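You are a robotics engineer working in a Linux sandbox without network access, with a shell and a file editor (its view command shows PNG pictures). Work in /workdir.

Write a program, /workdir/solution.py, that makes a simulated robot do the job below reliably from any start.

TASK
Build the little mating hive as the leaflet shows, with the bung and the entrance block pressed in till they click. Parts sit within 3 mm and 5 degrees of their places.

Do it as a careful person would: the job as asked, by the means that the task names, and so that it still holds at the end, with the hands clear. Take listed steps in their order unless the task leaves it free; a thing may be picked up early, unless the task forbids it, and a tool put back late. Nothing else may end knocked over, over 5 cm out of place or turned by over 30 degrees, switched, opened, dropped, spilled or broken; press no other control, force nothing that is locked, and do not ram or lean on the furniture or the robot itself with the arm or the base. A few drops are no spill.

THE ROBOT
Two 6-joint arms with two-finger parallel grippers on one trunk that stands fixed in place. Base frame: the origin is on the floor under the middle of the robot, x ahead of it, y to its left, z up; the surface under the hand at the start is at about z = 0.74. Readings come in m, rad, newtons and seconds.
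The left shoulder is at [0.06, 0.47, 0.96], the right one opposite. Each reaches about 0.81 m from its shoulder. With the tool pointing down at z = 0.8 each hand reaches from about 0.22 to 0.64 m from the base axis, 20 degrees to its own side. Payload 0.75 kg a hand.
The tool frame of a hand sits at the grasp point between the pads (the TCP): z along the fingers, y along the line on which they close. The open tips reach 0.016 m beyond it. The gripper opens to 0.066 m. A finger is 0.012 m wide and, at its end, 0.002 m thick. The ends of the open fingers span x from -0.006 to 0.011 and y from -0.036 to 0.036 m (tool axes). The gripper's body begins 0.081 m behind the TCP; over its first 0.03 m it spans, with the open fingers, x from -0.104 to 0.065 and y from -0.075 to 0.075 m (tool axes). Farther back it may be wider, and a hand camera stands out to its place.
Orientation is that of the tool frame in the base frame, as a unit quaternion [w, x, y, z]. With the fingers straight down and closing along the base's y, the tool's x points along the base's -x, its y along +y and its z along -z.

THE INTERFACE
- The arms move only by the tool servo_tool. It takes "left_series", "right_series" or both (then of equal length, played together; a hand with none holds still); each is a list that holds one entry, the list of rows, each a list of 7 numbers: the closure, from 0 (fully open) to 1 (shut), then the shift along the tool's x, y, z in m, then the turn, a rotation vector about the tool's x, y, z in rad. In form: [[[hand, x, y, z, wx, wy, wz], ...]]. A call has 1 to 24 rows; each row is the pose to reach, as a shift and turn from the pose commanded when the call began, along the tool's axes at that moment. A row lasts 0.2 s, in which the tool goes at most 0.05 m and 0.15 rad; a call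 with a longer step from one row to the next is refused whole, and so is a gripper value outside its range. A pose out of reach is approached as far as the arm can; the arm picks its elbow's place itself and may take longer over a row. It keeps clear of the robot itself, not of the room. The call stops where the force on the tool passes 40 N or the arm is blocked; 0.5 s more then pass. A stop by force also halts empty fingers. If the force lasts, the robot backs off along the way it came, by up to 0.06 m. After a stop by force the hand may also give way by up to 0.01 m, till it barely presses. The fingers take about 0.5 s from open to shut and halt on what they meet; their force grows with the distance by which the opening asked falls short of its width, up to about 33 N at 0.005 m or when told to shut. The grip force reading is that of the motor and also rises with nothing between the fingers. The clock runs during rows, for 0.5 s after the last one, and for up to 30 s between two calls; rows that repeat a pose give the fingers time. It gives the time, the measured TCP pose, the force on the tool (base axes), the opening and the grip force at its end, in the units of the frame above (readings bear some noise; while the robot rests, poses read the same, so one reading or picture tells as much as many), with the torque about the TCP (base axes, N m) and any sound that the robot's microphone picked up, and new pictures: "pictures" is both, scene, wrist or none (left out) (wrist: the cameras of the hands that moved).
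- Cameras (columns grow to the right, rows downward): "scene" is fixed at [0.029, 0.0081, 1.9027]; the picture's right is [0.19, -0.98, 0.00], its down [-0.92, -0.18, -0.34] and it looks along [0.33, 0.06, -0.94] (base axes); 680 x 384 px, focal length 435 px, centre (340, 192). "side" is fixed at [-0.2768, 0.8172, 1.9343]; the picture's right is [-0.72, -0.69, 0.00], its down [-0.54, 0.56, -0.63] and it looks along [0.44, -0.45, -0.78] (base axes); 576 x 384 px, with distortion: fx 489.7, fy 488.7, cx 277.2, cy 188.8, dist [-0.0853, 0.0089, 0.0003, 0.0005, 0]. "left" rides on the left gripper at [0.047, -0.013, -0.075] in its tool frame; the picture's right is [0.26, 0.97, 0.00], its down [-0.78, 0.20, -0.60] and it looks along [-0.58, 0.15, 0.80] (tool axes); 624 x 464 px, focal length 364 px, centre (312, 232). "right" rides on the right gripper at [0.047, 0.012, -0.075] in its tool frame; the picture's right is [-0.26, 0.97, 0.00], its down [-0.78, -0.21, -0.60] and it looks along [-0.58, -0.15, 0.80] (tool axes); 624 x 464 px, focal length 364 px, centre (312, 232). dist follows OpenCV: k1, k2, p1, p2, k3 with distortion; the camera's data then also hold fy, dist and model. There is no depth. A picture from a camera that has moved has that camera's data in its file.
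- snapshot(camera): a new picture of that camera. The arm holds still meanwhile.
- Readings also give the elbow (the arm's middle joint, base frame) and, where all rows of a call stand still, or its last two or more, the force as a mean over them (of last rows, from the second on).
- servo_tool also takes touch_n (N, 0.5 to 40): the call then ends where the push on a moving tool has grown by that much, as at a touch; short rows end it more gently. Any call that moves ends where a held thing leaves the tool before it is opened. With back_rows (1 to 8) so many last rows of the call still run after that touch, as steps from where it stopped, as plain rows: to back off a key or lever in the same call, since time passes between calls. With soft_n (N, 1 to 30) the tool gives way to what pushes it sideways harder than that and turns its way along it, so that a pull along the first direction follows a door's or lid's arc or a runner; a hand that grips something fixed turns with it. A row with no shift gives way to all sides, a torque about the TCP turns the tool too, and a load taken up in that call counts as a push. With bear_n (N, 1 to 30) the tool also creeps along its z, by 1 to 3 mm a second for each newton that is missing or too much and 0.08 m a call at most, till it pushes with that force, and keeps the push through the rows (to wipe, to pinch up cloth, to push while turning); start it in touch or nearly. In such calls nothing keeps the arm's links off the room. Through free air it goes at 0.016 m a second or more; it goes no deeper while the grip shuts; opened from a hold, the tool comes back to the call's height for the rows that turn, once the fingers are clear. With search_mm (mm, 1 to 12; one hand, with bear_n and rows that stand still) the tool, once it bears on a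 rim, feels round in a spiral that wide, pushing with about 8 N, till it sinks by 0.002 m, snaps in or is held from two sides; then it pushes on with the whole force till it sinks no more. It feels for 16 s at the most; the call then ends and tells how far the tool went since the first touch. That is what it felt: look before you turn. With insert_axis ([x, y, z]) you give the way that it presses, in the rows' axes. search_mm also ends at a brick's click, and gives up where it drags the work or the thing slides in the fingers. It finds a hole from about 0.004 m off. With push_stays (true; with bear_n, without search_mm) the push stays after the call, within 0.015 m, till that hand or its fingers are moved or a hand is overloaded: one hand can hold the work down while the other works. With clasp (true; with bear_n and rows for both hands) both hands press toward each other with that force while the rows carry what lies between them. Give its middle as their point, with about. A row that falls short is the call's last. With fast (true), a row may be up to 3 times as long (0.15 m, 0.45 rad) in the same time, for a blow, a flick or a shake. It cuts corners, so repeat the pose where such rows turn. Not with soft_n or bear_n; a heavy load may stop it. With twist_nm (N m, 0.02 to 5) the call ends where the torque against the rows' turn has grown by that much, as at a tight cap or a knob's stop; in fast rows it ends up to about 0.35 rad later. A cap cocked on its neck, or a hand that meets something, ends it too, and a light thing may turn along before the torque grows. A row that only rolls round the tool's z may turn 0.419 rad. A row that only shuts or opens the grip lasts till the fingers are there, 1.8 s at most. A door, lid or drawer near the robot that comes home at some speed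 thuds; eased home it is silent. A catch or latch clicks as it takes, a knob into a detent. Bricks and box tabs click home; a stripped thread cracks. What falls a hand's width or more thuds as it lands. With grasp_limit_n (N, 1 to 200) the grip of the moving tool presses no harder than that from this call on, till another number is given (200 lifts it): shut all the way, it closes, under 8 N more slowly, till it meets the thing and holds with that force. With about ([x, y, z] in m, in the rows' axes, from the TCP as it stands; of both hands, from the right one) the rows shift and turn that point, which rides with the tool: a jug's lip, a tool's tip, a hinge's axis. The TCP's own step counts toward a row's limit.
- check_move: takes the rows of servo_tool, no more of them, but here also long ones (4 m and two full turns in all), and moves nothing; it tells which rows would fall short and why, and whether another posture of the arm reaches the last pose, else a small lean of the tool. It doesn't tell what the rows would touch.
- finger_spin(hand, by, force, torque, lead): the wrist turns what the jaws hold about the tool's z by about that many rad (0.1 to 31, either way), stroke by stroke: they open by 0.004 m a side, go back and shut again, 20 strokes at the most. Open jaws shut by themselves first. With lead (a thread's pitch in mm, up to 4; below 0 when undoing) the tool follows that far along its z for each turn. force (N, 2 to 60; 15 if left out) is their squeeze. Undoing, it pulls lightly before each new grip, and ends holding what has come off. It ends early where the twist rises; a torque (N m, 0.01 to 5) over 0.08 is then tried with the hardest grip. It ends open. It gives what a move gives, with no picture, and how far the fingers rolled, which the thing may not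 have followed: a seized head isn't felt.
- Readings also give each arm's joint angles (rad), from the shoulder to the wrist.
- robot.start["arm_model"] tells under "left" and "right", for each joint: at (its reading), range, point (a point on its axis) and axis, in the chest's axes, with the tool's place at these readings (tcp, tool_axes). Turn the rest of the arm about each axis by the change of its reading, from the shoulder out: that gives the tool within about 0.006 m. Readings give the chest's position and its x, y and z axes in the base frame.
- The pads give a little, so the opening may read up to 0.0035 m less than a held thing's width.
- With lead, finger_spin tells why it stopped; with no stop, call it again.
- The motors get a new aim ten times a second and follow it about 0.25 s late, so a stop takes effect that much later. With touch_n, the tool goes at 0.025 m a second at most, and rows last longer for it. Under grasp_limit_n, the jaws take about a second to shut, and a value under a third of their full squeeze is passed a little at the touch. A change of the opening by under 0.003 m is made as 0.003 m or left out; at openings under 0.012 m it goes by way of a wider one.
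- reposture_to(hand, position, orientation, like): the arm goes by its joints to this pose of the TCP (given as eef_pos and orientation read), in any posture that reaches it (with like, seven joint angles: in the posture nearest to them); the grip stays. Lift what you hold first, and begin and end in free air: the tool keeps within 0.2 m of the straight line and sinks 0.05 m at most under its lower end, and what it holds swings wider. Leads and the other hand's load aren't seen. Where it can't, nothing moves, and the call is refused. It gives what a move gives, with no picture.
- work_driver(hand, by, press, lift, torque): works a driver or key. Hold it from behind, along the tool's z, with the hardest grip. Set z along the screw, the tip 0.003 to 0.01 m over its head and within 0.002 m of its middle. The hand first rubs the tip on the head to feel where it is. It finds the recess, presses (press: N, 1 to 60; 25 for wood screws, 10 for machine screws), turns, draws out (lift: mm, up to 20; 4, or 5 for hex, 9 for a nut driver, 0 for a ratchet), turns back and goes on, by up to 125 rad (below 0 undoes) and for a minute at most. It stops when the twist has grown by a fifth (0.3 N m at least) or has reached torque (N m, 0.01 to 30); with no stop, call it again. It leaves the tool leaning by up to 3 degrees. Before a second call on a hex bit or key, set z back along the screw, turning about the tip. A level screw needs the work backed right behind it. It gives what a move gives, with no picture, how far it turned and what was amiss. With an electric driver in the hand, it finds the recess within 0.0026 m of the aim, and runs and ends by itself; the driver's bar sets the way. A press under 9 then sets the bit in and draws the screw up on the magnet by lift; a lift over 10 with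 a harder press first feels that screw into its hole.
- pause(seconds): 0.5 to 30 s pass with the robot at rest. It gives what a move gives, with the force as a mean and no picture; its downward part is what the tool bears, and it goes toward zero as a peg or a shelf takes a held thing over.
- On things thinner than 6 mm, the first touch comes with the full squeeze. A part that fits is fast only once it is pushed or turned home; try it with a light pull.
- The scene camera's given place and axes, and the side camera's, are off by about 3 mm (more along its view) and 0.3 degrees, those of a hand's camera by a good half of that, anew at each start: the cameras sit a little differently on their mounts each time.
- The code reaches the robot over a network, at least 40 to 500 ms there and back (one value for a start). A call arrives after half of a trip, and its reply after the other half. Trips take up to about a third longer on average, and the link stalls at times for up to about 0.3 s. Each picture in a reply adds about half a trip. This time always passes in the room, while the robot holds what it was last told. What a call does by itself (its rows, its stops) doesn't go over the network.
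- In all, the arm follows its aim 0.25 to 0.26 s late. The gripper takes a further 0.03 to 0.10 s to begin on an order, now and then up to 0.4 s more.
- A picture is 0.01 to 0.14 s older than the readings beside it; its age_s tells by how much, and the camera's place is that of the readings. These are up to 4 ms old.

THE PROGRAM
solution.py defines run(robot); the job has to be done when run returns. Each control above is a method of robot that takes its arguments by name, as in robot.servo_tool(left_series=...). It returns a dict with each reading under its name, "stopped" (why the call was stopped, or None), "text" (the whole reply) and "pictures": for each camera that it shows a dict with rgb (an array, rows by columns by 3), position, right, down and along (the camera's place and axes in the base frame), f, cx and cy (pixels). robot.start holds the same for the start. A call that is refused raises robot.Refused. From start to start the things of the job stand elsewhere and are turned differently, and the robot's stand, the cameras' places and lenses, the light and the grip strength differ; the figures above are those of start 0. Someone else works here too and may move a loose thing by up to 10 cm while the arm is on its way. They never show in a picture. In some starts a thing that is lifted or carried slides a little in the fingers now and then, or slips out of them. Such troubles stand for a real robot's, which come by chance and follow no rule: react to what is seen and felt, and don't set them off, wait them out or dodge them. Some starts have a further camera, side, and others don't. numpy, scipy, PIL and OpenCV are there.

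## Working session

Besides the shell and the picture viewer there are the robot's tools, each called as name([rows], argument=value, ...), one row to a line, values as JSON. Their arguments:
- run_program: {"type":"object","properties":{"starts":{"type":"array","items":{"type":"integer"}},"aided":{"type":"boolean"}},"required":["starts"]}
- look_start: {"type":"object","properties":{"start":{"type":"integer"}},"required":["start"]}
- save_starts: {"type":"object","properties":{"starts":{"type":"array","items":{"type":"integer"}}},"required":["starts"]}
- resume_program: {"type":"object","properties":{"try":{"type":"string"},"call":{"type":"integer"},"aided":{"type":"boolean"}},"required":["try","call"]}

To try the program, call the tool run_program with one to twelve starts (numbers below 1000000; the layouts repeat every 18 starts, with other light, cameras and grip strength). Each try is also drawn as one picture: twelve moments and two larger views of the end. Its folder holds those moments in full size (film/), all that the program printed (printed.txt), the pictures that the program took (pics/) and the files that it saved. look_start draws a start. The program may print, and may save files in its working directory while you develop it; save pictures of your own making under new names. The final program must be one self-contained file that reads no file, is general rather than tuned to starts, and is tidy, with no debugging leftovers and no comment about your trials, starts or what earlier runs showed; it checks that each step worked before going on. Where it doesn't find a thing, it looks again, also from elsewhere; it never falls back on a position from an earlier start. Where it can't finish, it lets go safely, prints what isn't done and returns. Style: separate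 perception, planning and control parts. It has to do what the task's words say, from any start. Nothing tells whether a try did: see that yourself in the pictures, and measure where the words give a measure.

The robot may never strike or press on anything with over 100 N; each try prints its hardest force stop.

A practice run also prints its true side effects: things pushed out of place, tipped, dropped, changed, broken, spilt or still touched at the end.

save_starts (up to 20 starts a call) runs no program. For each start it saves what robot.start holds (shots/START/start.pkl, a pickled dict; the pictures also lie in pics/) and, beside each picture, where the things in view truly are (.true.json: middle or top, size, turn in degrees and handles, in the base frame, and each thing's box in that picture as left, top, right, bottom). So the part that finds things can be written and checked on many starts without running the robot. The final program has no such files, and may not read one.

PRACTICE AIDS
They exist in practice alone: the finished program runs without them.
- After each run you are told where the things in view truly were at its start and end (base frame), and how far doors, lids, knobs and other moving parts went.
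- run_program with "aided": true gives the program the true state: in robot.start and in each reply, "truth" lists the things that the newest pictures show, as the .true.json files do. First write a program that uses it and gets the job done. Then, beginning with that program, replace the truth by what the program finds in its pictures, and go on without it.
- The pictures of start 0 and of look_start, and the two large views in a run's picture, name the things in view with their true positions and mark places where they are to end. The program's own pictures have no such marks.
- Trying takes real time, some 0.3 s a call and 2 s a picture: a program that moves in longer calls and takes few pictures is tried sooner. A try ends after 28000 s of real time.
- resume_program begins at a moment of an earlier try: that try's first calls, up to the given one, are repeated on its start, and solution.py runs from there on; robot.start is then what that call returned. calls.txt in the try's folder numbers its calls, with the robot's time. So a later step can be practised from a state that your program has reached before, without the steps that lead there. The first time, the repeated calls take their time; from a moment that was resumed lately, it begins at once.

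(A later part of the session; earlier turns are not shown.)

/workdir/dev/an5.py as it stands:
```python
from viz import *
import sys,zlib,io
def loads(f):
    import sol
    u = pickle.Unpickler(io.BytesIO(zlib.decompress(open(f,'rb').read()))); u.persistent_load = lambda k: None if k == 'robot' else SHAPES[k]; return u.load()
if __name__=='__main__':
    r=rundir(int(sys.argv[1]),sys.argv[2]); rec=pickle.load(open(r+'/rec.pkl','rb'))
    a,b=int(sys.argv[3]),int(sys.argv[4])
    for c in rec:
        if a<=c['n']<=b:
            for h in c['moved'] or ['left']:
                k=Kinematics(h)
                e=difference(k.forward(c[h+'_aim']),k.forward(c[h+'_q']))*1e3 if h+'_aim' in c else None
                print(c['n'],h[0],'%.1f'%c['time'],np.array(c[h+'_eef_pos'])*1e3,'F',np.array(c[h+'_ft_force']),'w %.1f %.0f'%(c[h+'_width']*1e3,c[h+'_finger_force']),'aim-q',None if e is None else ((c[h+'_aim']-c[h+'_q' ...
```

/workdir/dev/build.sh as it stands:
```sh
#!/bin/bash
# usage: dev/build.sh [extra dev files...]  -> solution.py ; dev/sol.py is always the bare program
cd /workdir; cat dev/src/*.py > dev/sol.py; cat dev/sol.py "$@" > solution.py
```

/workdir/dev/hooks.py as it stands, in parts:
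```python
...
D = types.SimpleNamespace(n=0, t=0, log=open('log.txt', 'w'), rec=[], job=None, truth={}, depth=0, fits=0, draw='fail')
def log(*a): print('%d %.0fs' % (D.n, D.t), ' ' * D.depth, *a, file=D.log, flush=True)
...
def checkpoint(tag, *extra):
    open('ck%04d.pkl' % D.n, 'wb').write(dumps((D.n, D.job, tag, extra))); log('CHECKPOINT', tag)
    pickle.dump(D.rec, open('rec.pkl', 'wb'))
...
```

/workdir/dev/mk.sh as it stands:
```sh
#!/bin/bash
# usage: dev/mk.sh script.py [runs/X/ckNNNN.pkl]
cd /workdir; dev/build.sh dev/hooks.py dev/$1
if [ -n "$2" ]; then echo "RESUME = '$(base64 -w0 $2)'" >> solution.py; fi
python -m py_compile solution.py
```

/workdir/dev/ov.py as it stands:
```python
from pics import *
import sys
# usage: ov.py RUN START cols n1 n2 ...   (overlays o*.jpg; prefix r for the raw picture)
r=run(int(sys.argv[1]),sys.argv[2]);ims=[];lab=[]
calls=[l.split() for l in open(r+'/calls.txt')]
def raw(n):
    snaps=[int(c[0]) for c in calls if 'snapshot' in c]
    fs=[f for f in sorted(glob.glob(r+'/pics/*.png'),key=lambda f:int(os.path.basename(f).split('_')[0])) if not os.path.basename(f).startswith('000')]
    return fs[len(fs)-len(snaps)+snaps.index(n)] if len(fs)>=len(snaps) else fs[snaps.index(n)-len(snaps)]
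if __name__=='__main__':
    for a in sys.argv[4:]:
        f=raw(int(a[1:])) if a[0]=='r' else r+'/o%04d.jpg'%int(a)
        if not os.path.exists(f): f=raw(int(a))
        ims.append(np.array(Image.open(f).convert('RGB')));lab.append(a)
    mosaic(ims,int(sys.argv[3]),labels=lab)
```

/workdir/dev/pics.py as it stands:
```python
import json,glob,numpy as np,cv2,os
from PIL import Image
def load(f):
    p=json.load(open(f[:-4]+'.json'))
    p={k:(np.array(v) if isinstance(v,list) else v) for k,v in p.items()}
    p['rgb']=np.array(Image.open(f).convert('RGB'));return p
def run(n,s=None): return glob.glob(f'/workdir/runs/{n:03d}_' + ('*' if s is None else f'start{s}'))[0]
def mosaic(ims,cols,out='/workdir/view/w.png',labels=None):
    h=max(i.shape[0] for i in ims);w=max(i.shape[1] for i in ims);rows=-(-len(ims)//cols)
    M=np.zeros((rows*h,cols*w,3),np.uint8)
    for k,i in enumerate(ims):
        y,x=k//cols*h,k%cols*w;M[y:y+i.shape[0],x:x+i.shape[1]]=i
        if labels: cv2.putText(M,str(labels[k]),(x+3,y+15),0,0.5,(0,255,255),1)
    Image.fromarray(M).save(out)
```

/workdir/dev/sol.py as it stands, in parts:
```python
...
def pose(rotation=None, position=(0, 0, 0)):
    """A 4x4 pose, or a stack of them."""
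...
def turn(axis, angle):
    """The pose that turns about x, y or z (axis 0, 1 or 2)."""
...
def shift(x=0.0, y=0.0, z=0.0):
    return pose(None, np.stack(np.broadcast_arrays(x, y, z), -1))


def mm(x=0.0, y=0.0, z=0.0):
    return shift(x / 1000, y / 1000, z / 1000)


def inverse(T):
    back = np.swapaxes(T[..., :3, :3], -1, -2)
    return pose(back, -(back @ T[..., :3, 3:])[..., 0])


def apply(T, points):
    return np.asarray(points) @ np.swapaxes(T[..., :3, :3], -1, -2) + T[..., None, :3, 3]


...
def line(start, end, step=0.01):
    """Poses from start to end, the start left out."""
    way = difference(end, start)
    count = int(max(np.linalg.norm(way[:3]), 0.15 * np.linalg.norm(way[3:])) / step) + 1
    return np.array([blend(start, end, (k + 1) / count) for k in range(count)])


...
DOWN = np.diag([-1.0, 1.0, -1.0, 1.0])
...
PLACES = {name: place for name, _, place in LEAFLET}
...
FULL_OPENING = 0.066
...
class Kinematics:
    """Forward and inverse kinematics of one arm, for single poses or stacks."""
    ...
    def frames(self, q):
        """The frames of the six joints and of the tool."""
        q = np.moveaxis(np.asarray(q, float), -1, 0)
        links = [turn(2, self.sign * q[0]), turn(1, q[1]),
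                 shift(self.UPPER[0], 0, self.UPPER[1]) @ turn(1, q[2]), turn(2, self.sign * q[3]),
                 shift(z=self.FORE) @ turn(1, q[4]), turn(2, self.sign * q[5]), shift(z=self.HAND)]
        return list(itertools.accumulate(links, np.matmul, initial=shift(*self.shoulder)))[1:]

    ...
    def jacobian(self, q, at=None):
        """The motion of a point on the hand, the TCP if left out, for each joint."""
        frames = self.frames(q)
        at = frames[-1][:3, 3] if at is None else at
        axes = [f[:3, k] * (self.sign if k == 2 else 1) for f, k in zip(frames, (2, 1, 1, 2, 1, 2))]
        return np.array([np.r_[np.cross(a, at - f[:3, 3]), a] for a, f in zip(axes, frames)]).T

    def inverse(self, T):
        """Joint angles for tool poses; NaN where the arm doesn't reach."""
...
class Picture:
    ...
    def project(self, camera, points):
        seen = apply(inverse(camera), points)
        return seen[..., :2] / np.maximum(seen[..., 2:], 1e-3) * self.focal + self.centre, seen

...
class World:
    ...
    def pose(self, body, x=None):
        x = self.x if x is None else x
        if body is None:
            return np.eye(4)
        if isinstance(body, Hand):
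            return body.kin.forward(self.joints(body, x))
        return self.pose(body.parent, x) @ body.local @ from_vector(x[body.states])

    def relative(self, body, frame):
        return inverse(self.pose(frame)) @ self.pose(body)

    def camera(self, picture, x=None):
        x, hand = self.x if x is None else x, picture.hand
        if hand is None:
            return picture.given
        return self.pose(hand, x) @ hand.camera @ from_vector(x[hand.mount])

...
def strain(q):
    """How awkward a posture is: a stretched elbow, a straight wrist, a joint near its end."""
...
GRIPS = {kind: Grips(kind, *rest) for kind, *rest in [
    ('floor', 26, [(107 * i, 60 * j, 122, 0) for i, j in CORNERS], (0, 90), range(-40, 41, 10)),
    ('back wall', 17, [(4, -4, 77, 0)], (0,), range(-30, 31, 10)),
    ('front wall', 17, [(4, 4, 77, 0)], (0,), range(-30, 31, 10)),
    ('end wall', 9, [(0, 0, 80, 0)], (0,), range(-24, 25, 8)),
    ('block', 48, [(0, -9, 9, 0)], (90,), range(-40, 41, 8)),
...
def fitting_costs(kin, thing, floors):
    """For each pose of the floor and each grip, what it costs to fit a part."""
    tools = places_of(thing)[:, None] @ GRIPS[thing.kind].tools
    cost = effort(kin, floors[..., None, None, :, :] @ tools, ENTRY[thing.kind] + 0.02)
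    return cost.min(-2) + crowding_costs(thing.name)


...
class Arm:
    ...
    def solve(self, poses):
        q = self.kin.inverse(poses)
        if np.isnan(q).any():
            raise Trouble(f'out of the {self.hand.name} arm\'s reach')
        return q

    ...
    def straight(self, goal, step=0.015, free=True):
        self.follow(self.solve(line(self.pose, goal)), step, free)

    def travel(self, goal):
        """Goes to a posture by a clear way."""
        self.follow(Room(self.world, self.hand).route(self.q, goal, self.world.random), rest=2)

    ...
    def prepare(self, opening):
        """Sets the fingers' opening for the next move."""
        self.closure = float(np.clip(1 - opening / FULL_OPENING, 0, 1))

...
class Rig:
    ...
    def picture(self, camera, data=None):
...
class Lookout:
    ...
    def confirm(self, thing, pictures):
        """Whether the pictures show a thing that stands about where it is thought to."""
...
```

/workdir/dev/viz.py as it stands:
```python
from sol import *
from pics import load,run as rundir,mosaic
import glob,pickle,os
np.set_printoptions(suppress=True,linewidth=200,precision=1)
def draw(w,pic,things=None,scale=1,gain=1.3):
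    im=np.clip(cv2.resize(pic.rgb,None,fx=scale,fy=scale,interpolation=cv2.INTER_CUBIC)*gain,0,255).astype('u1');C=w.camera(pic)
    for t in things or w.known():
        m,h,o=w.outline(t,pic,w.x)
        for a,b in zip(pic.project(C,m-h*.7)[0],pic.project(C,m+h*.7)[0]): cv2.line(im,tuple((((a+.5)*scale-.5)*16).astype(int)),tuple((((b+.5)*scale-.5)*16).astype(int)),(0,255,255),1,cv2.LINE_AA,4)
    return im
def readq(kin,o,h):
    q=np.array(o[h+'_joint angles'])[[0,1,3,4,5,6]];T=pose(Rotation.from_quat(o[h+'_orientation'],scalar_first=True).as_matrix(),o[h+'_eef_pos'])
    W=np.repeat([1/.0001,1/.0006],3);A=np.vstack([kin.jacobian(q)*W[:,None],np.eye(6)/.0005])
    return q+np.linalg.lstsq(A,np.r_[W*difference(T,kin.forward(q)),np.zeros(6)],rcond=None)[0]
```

View /workdir/view/w.png

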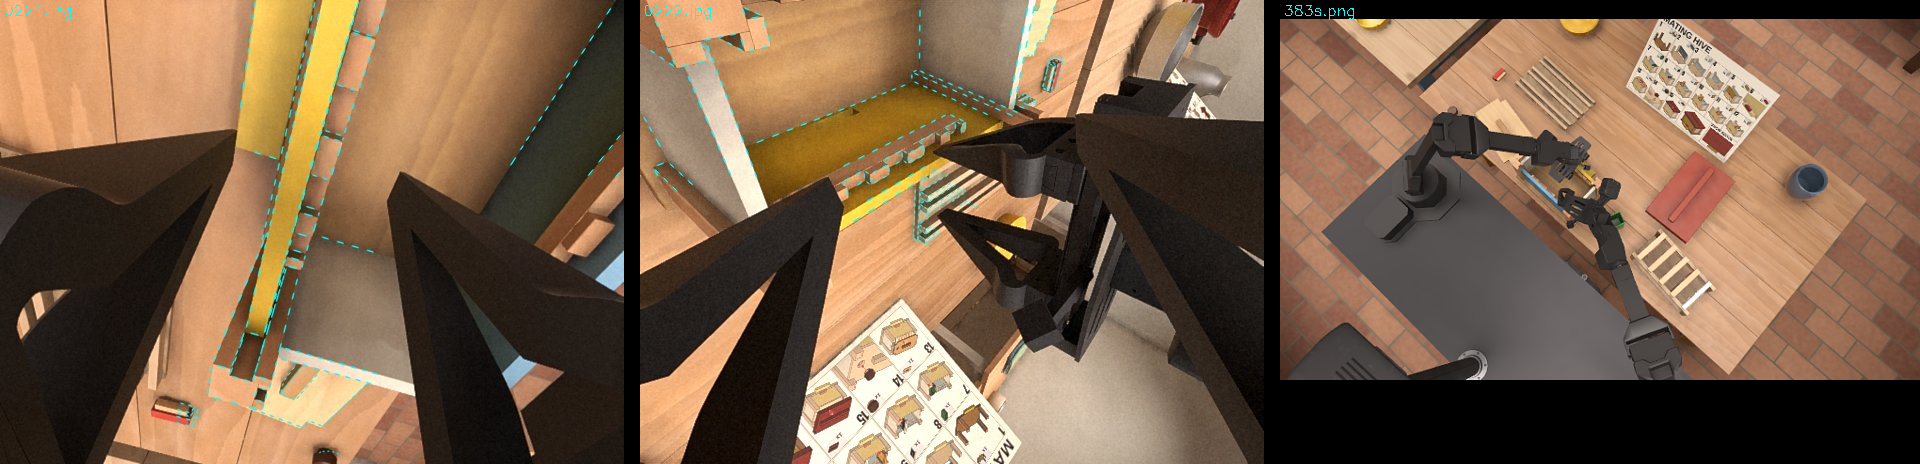

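```bash
cd /workdir/dev; cat > s3.py <<'E'
def script(job, tag):
    w=job.world; a=job.left; F=lambda: w.pose(job.floor)
    a.prepare(FULL_OPENING)
    b=w['block']; c=fitting_costs(a.kin,b,F())
    for k,v in enumerate(c): log(k,'%.2f'%v,GRIPS['block'].tools[k][:3,2],GRIPS['block'].tools[k][:3,0]) if v<9 else 0
    c=c+9*(GRIPS['block'].tools[:,1,0]>0)
    T=F()@PLACES['block']@mm(0,-14,14)@GRIPS['block'].tools[c.argmin()]
    try:
        a.travel(a.solve(T)); job.lookout.confirm(job.floor,[job.rig.picture('left')]); checkpoint('slot')
    except Trouble as e: log(e)
    for lean,dx in((5,5),(0,18)):
        opts=[F()@mm(0,-70,25)@turn(0,np.radians(-8))@turn(2,f)@DOWN@mm(dx)@turn(1,np.radians(lean))@shift(z=-.016) for f in (0,np.pi)]
        T=min(opts,key=lambda T:strain(a.kin.inverse(T)))
        log('dummy z', apply(inverse(F())@T,[(-.107,0,-.093),(.05,0,-.075)])*1e3)
        a.prepare(0.045)
        a.travel(a.solve(T@shift(z=-.11)))
        job.lookout.confirm(job.floor,[job.rig.picture('left')])
        a.straight(T@shift(z=-.02),0.01)
        for d in range(-12,24,3):
            a.straight(T@shift(z=d/1000),0.004,False)
            r=D.rec[-1]; tip=(w.relative(a.hand,job.floor)@shift(z=.016))[:3,3]
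            log(d,tip*1e3,r['left_ft_force'],r['left_wrist_torque'])
            if r['left_ft_force'][2]>16: break
        job.lookout.confirm(job.floor,[job.rig.picture('right')])
        a.straight(T@shift(z=-.11))
E
./mk.sh s3.py runs/013_start6/ck0218.pkl
```

```text
(no output)
```

resume_program(try="013_start6", call=218)

```text
start 6: the program ran to its end; ended at 405 s after 24 calls; force stops 0; side effects: none; picture: runs/015_start6/film.png
truly, at the start (base frame, m): hive floor middle [0.58, 0.114, 0.81], turned 5.0 degrees; blue back wall middle [0.628, 0.427, 0.798], turned -93.0 degrees; white end wall middle [0.523, 0.5, 0.798], turned -93.0 degrees; white end wall middle [0.517, 0.364, 0.798], turned -93.0 degrees; yellow front wall middle [0.58, 0.429, 0.798], turned -93.0 degrees; green feeder middle [0.354, -0.011, 0.788], turned 65.0 degrees; white queen excluder middle [0.358, -0.34, 0.801], turned -97.0 degrees; small comb frame middle [0.38, -0.154, 0.805], turned -97.0 degrees; small comb frame middle [0.375, -0.2, 0.805], turned -97.0 degrees; small comb frame middle [0.369, -0.247, 0.805], turned -97.0 degrees; small comb frame middle [0.364, -0.294, 0.805], turned -97.0 degrees; crown board middle [0.365, 0.463, 0.751], turned -102.0 degrees; red hive roof middle [0.601, -0.139, 0.763], turned 2.0 degrees; red entrance block middle [0.379, 0.105, 0.748], turned -102.0 degrees; feed hole bung middle [0.362, 0.178, 0.751], turned 124.0 degrees; comb holder middle [0.369, -0.247, 0.788], turned -97.0 degrees
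truly, at the end (base frame, m): hive floor middle [0.366, 0.196, 0.81], turned 89.0 degrees; blue back wall middle [0.296, 0.198, 0.806], turned 89.0 degrees; white end wall middle [0.349, 0.09, 0.806], turned 179.0 degrees; white end wall middle [0.353, 0.303, 0.806], turned -1.0 degrees; yellow front wall middle [0.407, 0.196, 0.806], turned 89.0 degrees; green feeder middle [0.354, -0.011, 0.788], turned 65.0 degrees; white queen excluder middle [0.358, -0.34, 0.801], turned -97.0 degrees; small comb frame middle [0.38, -0.154, 0.805], turned -97.0 degrees; small comb frame middle [0.375, -0.2, 0.805], turned -97.0 degrees; small comb frame middle [0.369, -0.247, 0.805], turned -97.0 degrees; small comb frame middle [0.364, -0.294, 0.805], turned -97.0 degrees; crown board middle [0.365, 0.463, 0.751], turned -102.0 degrees; red hive roof middle [0.601, -0.139, 0.763], turned 2.0 degrees; red entrance block middle [0.498, 0.617, 0.748], turned -178.0 degrees; feed hole bung middle [0.298, 0.637, 0.751], turned 33.0 degrees; board holder middle [0.576, 0.429, 0.751], turned -93.0 degrees
```

```bash
cd /workdir; head -50 runs/015_start6/log.txt | cut -c1-200; cd dev; python -c "
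from pics import *
r=run(15,6)
fs=sorted(glob.glob(r+'/o*.jpg'))
mosaic([np.array(Image.open(f).convert('RGB')) for f in fs],3,labels=[f[-8:] for f in fs])"
```

```text
218 0s  0 2.05 [ 0.   0.6 -0.8] [-0.  -0.8 -0.6]
218 0s  1 2.00 [ 0.   0.6 -0.8] [0.  0.8 0.6]
218 0s  2 1.25 [ 0.   0.5 -0.8] [-0.  -0.8 -0.5]
218 0s  3 0.94 [ 0.   0.5 -0.8] [0.  0.8 0.5]
220 364s  fit floor [220] 0.76 chi 10/8 0.85x129 0.00x14
220 364s  CHECKPOINT slot
220 364s  dummy z [[111.1 -56.2 123.3]
 [-46.9 -56.8 119.1]]
225 382s  fit floor [225] 0.95 chi 13/12 0.91x87 1.00x19 0.97x20 0.98x119
227 387s  -12 [ -4.4 -68.5  39.2] [-15.6, 11.2, 8.1] [0.41, -0.3, 0.34]
228 388s  -9 [ -4.7 -68.9  39.3] [-15.8, 7.8, 15.5] [1.57, 0.02, 0.4]
229 389s  -6 [ -4.8 -70.1  39.7] [-11.8, 6.9, 23.2] [2.44, 0.08, 0.78]
230 389s  fit floor [230] 0.99 chi 3/9 0.99x32 1.00x22 1.00x15 1.00x9
231 392s  dummy z [[ 89.  -54.8 132.9]
 [-68.  -57.3 115.1]]
233 393s  fit floor [233] 0.97 chi 3/12 0.96x91 1.00x18 0.92x21 0.98x151
235 398s  -12 [-18.9 -68.6  37.9] [-10.7, 8.4, 4.8] [0.26, 0.39, 0.02]
236 399s  -9 [-18.6 -69.   34.8] [-0.7, -0.5, 6.4] [0.34, 0.29, -0.09]
237 400s  -6 [-18.5 -69.2  31.5] [-0.3, -1.1, 5.4] [0.34, 0.31, -0.04]
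238 400s  -3 [-17.8 -68.8  27.7] [-3.8, 2.0, 4.2] [0.35, 0.29, -0.07]
239 401s  0 [-19.  -71.3  27.8] [-14.0, 11.0, 8.1] [0.17, 0.19, 0.13]
240 402s  3 [-19.4 -72.2  27.8] [-1.9, -0.8, 16.5] [0.24, -0.01, -0.02]
241 402s  fit floor [241] 0.99 chi 1/8 0.99x37 1.00x22 1.00x12 1.00x3
```

View /workdir/view/w.png

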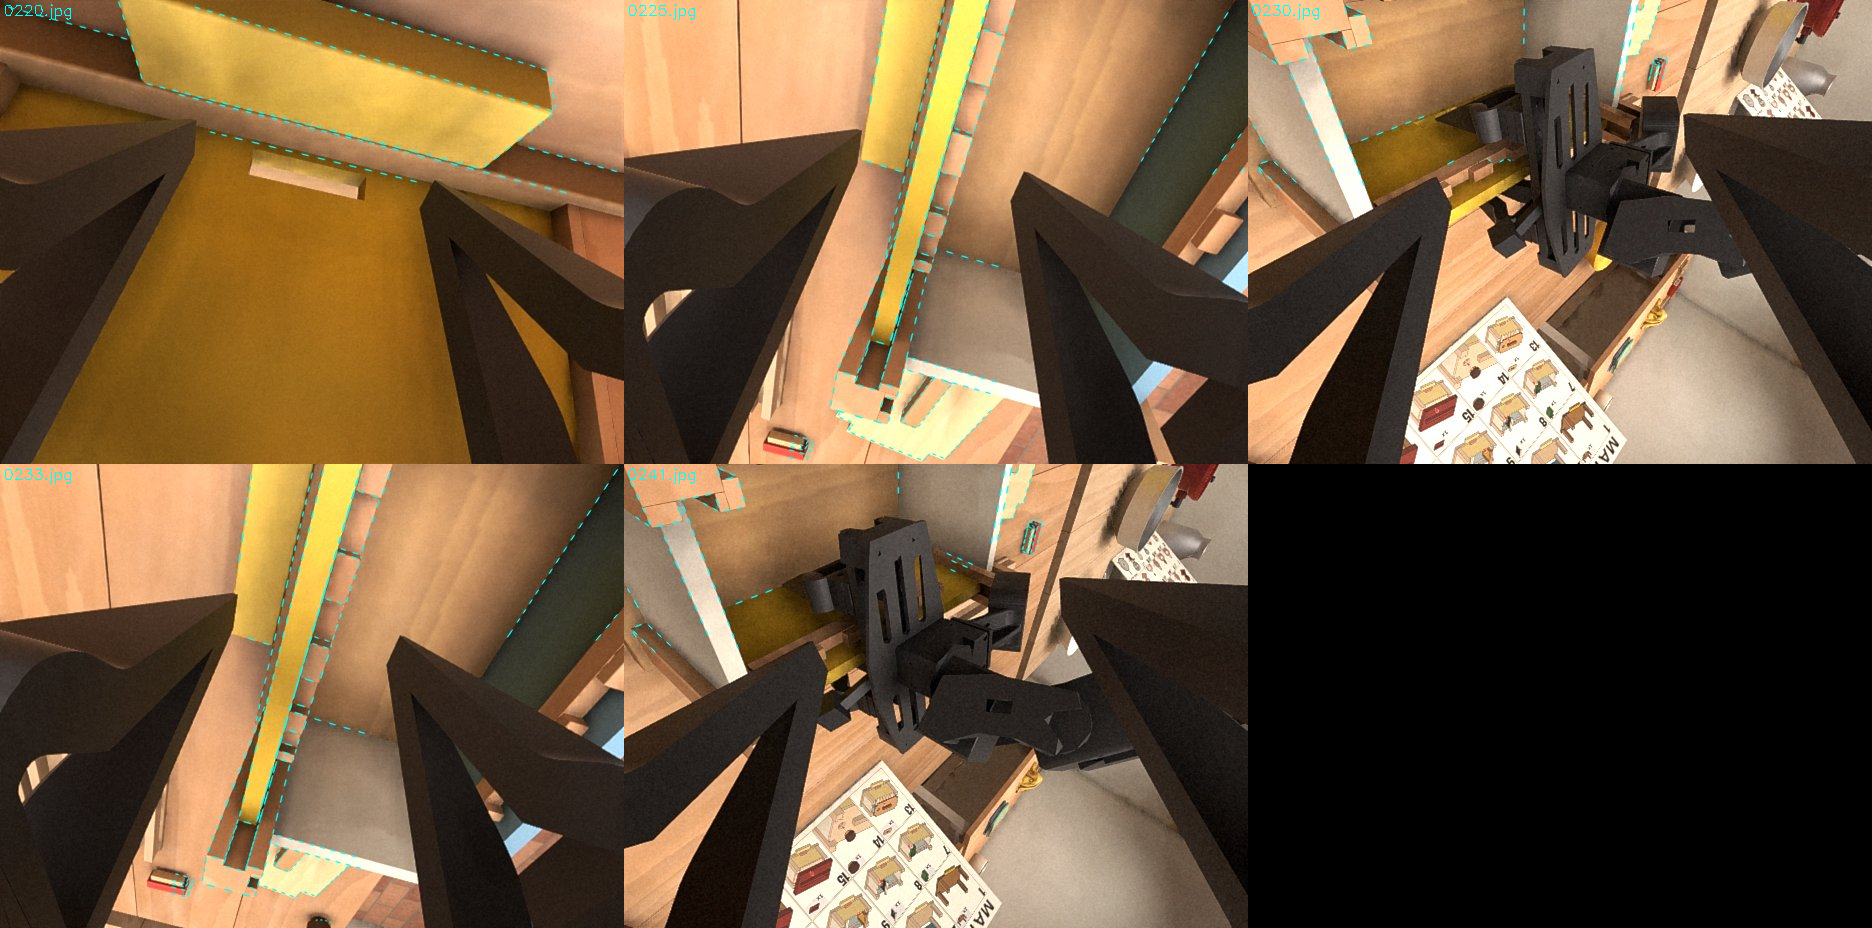

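```bash
cd /workdir/dev
python - <<'E'
from an5 import *
import ov
for run,a,b in((14,229,232),(15,227,229),(15,238,240)):
    rec={c['n']:c for c in pickle.load(open(rundir(run,6)+'/rec.pkl','rb'))};k=Kinematics('left')
    for n in range(a,b+1):
        c=rec[n];q=c['left_q'];tau=-k.jacobian(q).T@np.r_[c['left_ft_force'],c['left_wrist_torque']];tw=-k.jacobian(q,k.frames(q)[4][:3,3]).T@np.r_[c['left_ft_force'],c['left_wrist_torque']]
        print(n,' '.join('%4d %6.2f %6.2f|'%x for x in zip((c['left_aim']-q)*1e3,tau,tw)))
    print()
n,job,tag,_=loads(rundir(15,6)+'/ck0220.pkl');w=job.world
f=sorted(glob.glob(rundir(15,6)+'/pics/*left.png'))[0];print(f)
p=Picture(load(f),w.hands['left']);C=w.camera(p);F=w.pose(w['floor'])
# rectify onto the wall's outer face
xs=np.arange(-30,30,.05);zs=np.arange(36,10,-.05)
g=np.stack(np.broadcast_arrays(xs[None],-64.3,zs[:,None]),-1)/1e3
px=p.project(C,apply(F,g))[0].astype('f4');im=cv2.remap(p.rgb,px,None,cv2.INTER_CUBIC)
for x in range(-25,26,5): cv2.line(im,(int((x+30)*20),0),(int((x+30)*20),20),(0,255,255),1)
for z in range(12,36): cv2.line(im,(0,int((36-z)*20)),(20+20*(z%5==0),int((36-z)*20)),(0,255,255),1)
mosaic([im],1);print(w.relative(w['front wall'],w['floor'])[:3,3]*1e3,(inverse(F)@C)[:3,3]*1e3)
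E
```

```text
Traceback (most recent call last):
  File "<stdin>", line 2, in <module>
  File "/workdir/dev/ov.py", line 4, in <module>
    r=run(int(sys.argv[1]),sys.argv[2]);ims=[];lab=[]
              ~~~~~~~~^^^
IndexError: list index out of range
```

View /workdir/view/w.png

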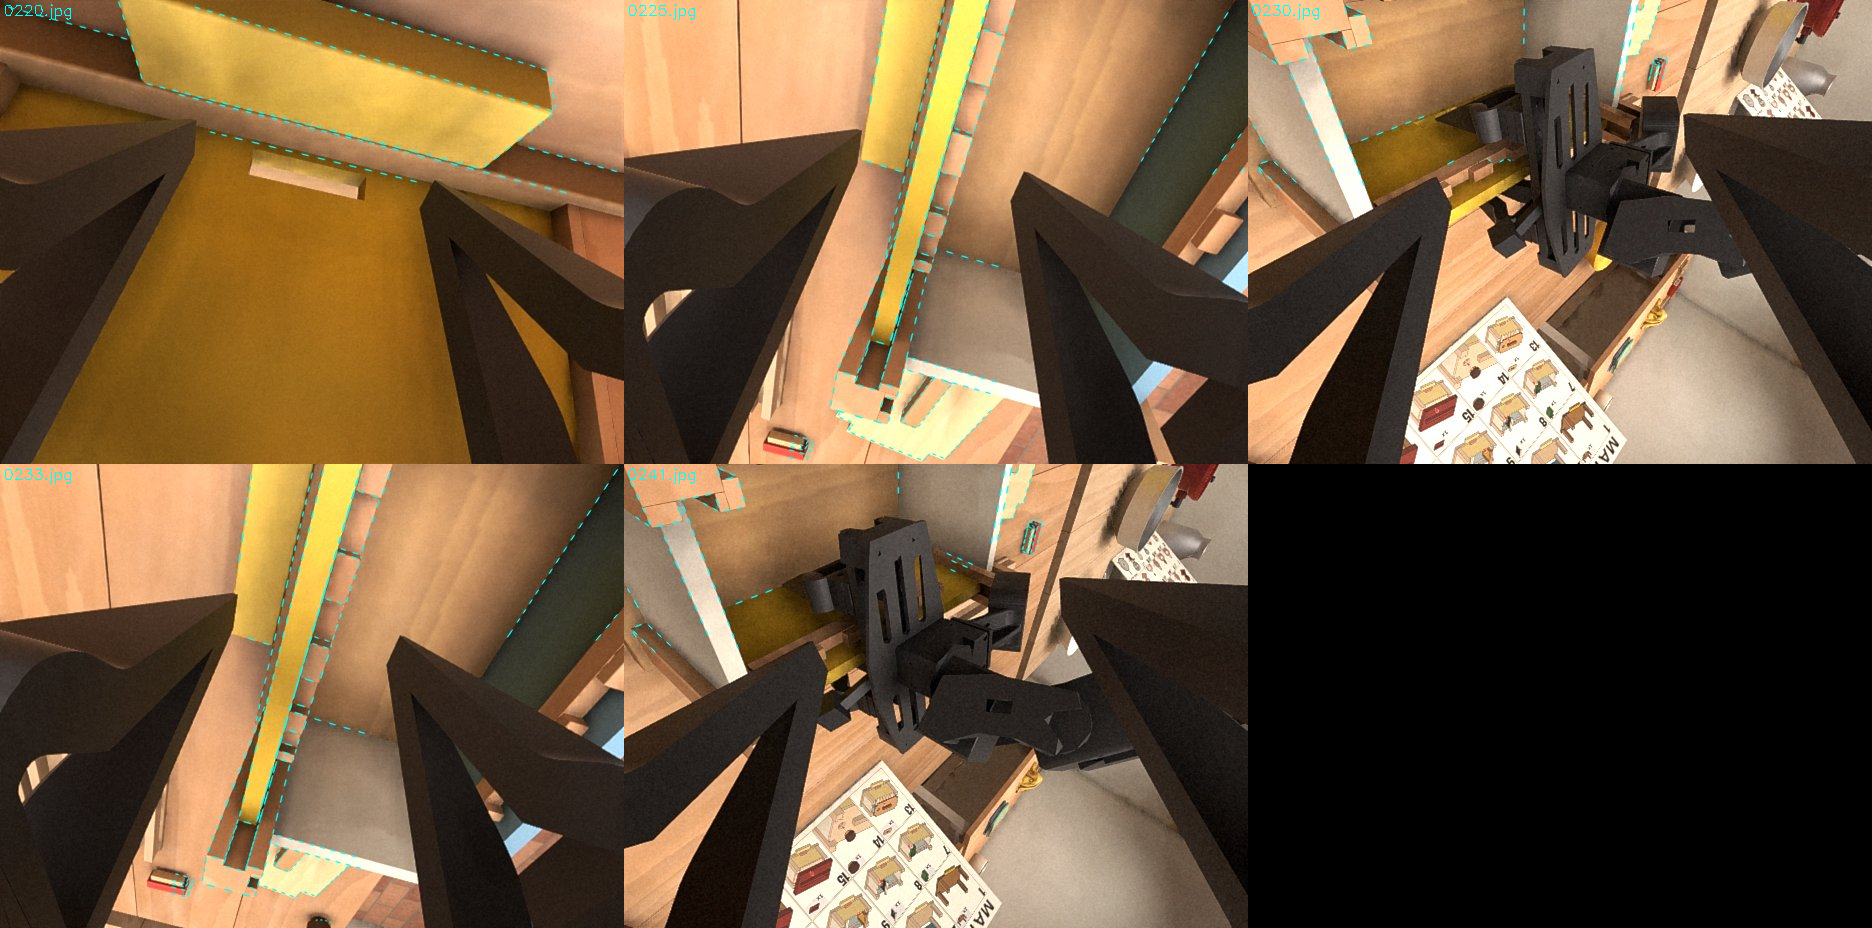

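```bash
cd /workdir/dev; python - <<'E'
from an5 import *
for run,a,b in((14,229,232),(15,227,229),(15,238,240)):
    rec={c['n']:c for c in pickle.load(open(rundir(run,6)+'/rec.pkl','rb'))};k=Kinematics('left')
    for n in range(a,b+1):
        c=rec[n];q=c['left_q'];tau=-k.jacobian(q).T@np.r_[c['left_ft_force'],c['left_wrist_torque']];tw=-k.jacobian(q,k.frames(q)[4][:3,3]).T@np.r_[c['left_ft_force'],c['left_wrist_torque']]
        print(n,' '.join('%4d %6.2f %6.2f|'%x for x in zip((c['left_aim']-q)*1e3,tau,tw)))
    print()
n,job,tag,_=loads(rundir(15,6)+'/ck0220.pkl');w=job.world
f=sorted(glob.glob(rundir(15,6)+'/pics/*left.png'))[0];print(f)
p=Picture(load(f),w.hands['left']);C=w.camera(p);F=w.pose(w['floor'])
xs=np.arange(-30,30,.08);zs=np.arange(36,10,-.08)
g=np.stack(np.broadcast_arrays(xs[None],-64.3,zs[:,None]),-1)/1e3
px=p.project(C,apply(F,g))[0].astype('f4');im=cv2.remap(p.rgb,px,None,cv2.INTER_CUBIC)
for x in range(-25,26,5): cv2.line(im,(int((x+30)*12.5),0),(int((x+30)*12.5),20),(0,255,255),1)
for z in range(12,36): cv2.line(im,(0,int((36-z)*12.5)),(20+20*(z%5==0),int((36-z)*12.5)),(0,255,255),1)
mosaic([im],1);print(w.relative(w['front wall'],w['floor'])[:3,3]*1e3,(inverse(F)@C)[:3,3]*1e3)
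E
```

```text
229   -4  -0.44  -0.47|   15   0.67   2.12|  -10  -2.23  -0.78|   -5  -0.04   0.10|  -13  -1.89  -0.44|    3   0.07   0.07|
230   -4  -0.11  -0.18|   24   2.03   4.62|   -9  -3.57  -0.98|   -5   0.14   0.28|  -21  -3.38  -0.80|   -2  -0.18  -0.18|
231   -4  -0.62  -0.67|   32   4.58   7.50|   -9  -3.10  -0.18|   -6   0.27   0.62|  -28  -4.10  -1.19|   -8  -0.35  -0.35|
232   -4  -0.34  -0.38|   42   7.76   9.77|   -9  -0.24   1.77|    1   0.41   0.72|  -28  -3.33  -1.33|  -32  -0.62  -0.62|

227   -3   0.14   0.30|   20   0.50   4.06|  -11  -5.59  -2.03|    1   0.19   0.15|  -15  -3.52   0.04|  -14  -0.26  -0.26|
228   -2  -1.07  -0.84|   28   3.20   6.17|  -11  -3.92  -0.95|   -1   0.30   0.67|  -21  -3.87  -0.86|  -15  -0.25  -0.25|
229   -1   0.08   0.23|   36   6.75   8.73|  -12  -1.00   0.98|   -1   0.69   0.92|  -25  -3.37  -1.37|  -19  -0.54  -0.54|

238   -4  -0.44  -0.45|   13   0.74   1.51|   -3  -1.08  -0.31|   -7  -0.01   0.11|  -14  -1.21  -0.45|    7   0.09   0.09|
239   -5   0.09  -0.02|   18   0.36   3.76|  -12  -5.26  -1.86|   -3  -0.16  -0.08|  -15  -3.66  -0.26|   -4  -0.12  -0.12|
240   -4  -0.85  -0.83|   25   7.29   7.19|    0   3.54   3.44|   -1  -0.01   0.16|  -16  -0.04  -0.15|   -6   0.04   0.04|

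/workdir/runs/015_start6/pics/256_left.png
[  0.4 -59.8  16. ] [  14.3 -171.1   86.3]
```

View /workdir/view/w.png

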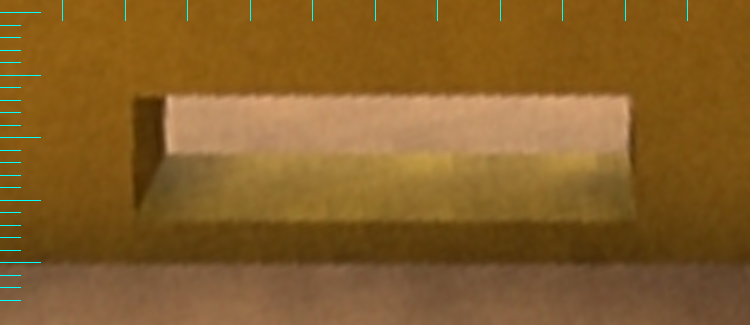

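```bash
cd /workdir; wc -l dev/src/*.py; ls dev; ls runs | tail -30
```

```text
  103 dev/src/10_geometry.py
  240 dev/src/20_models.py
  314 dev/src/30_perception.py
  119 dev/src/35_survey.py
  128 dev/src/40_planning.py
  329 dev/src/45_plans.py
  173 dev/src/50_control.py
  401 dev/src/60_job.py
 1807 total
an1.py
an2.py
an3.py
an4.py
an5.py
an6.py
an7.py
build.sh
core.py
ex1.py
ex2.py
ex3.py
exlib.py
hooks.py
kin.py
lay.py
mk.sh
ov.py
pics.py
plan_test.py
s1.py
s2.py
s3.py
shapes.py
sol.py
src
top.py
truth.py
viz.py
zoom.py
002_start7
003_start12
004_start12
005_start12
006_start1
006_start12
007_start12
008_start12
010_start0
010_start1
010_start2
010_start3
010_start4
010_start5
010_start6
010_start7
010_start8
011_start12
012_start1
012_start12
013_start1
013_start12
013_start2
013_start6
014_start6
015_start6
```

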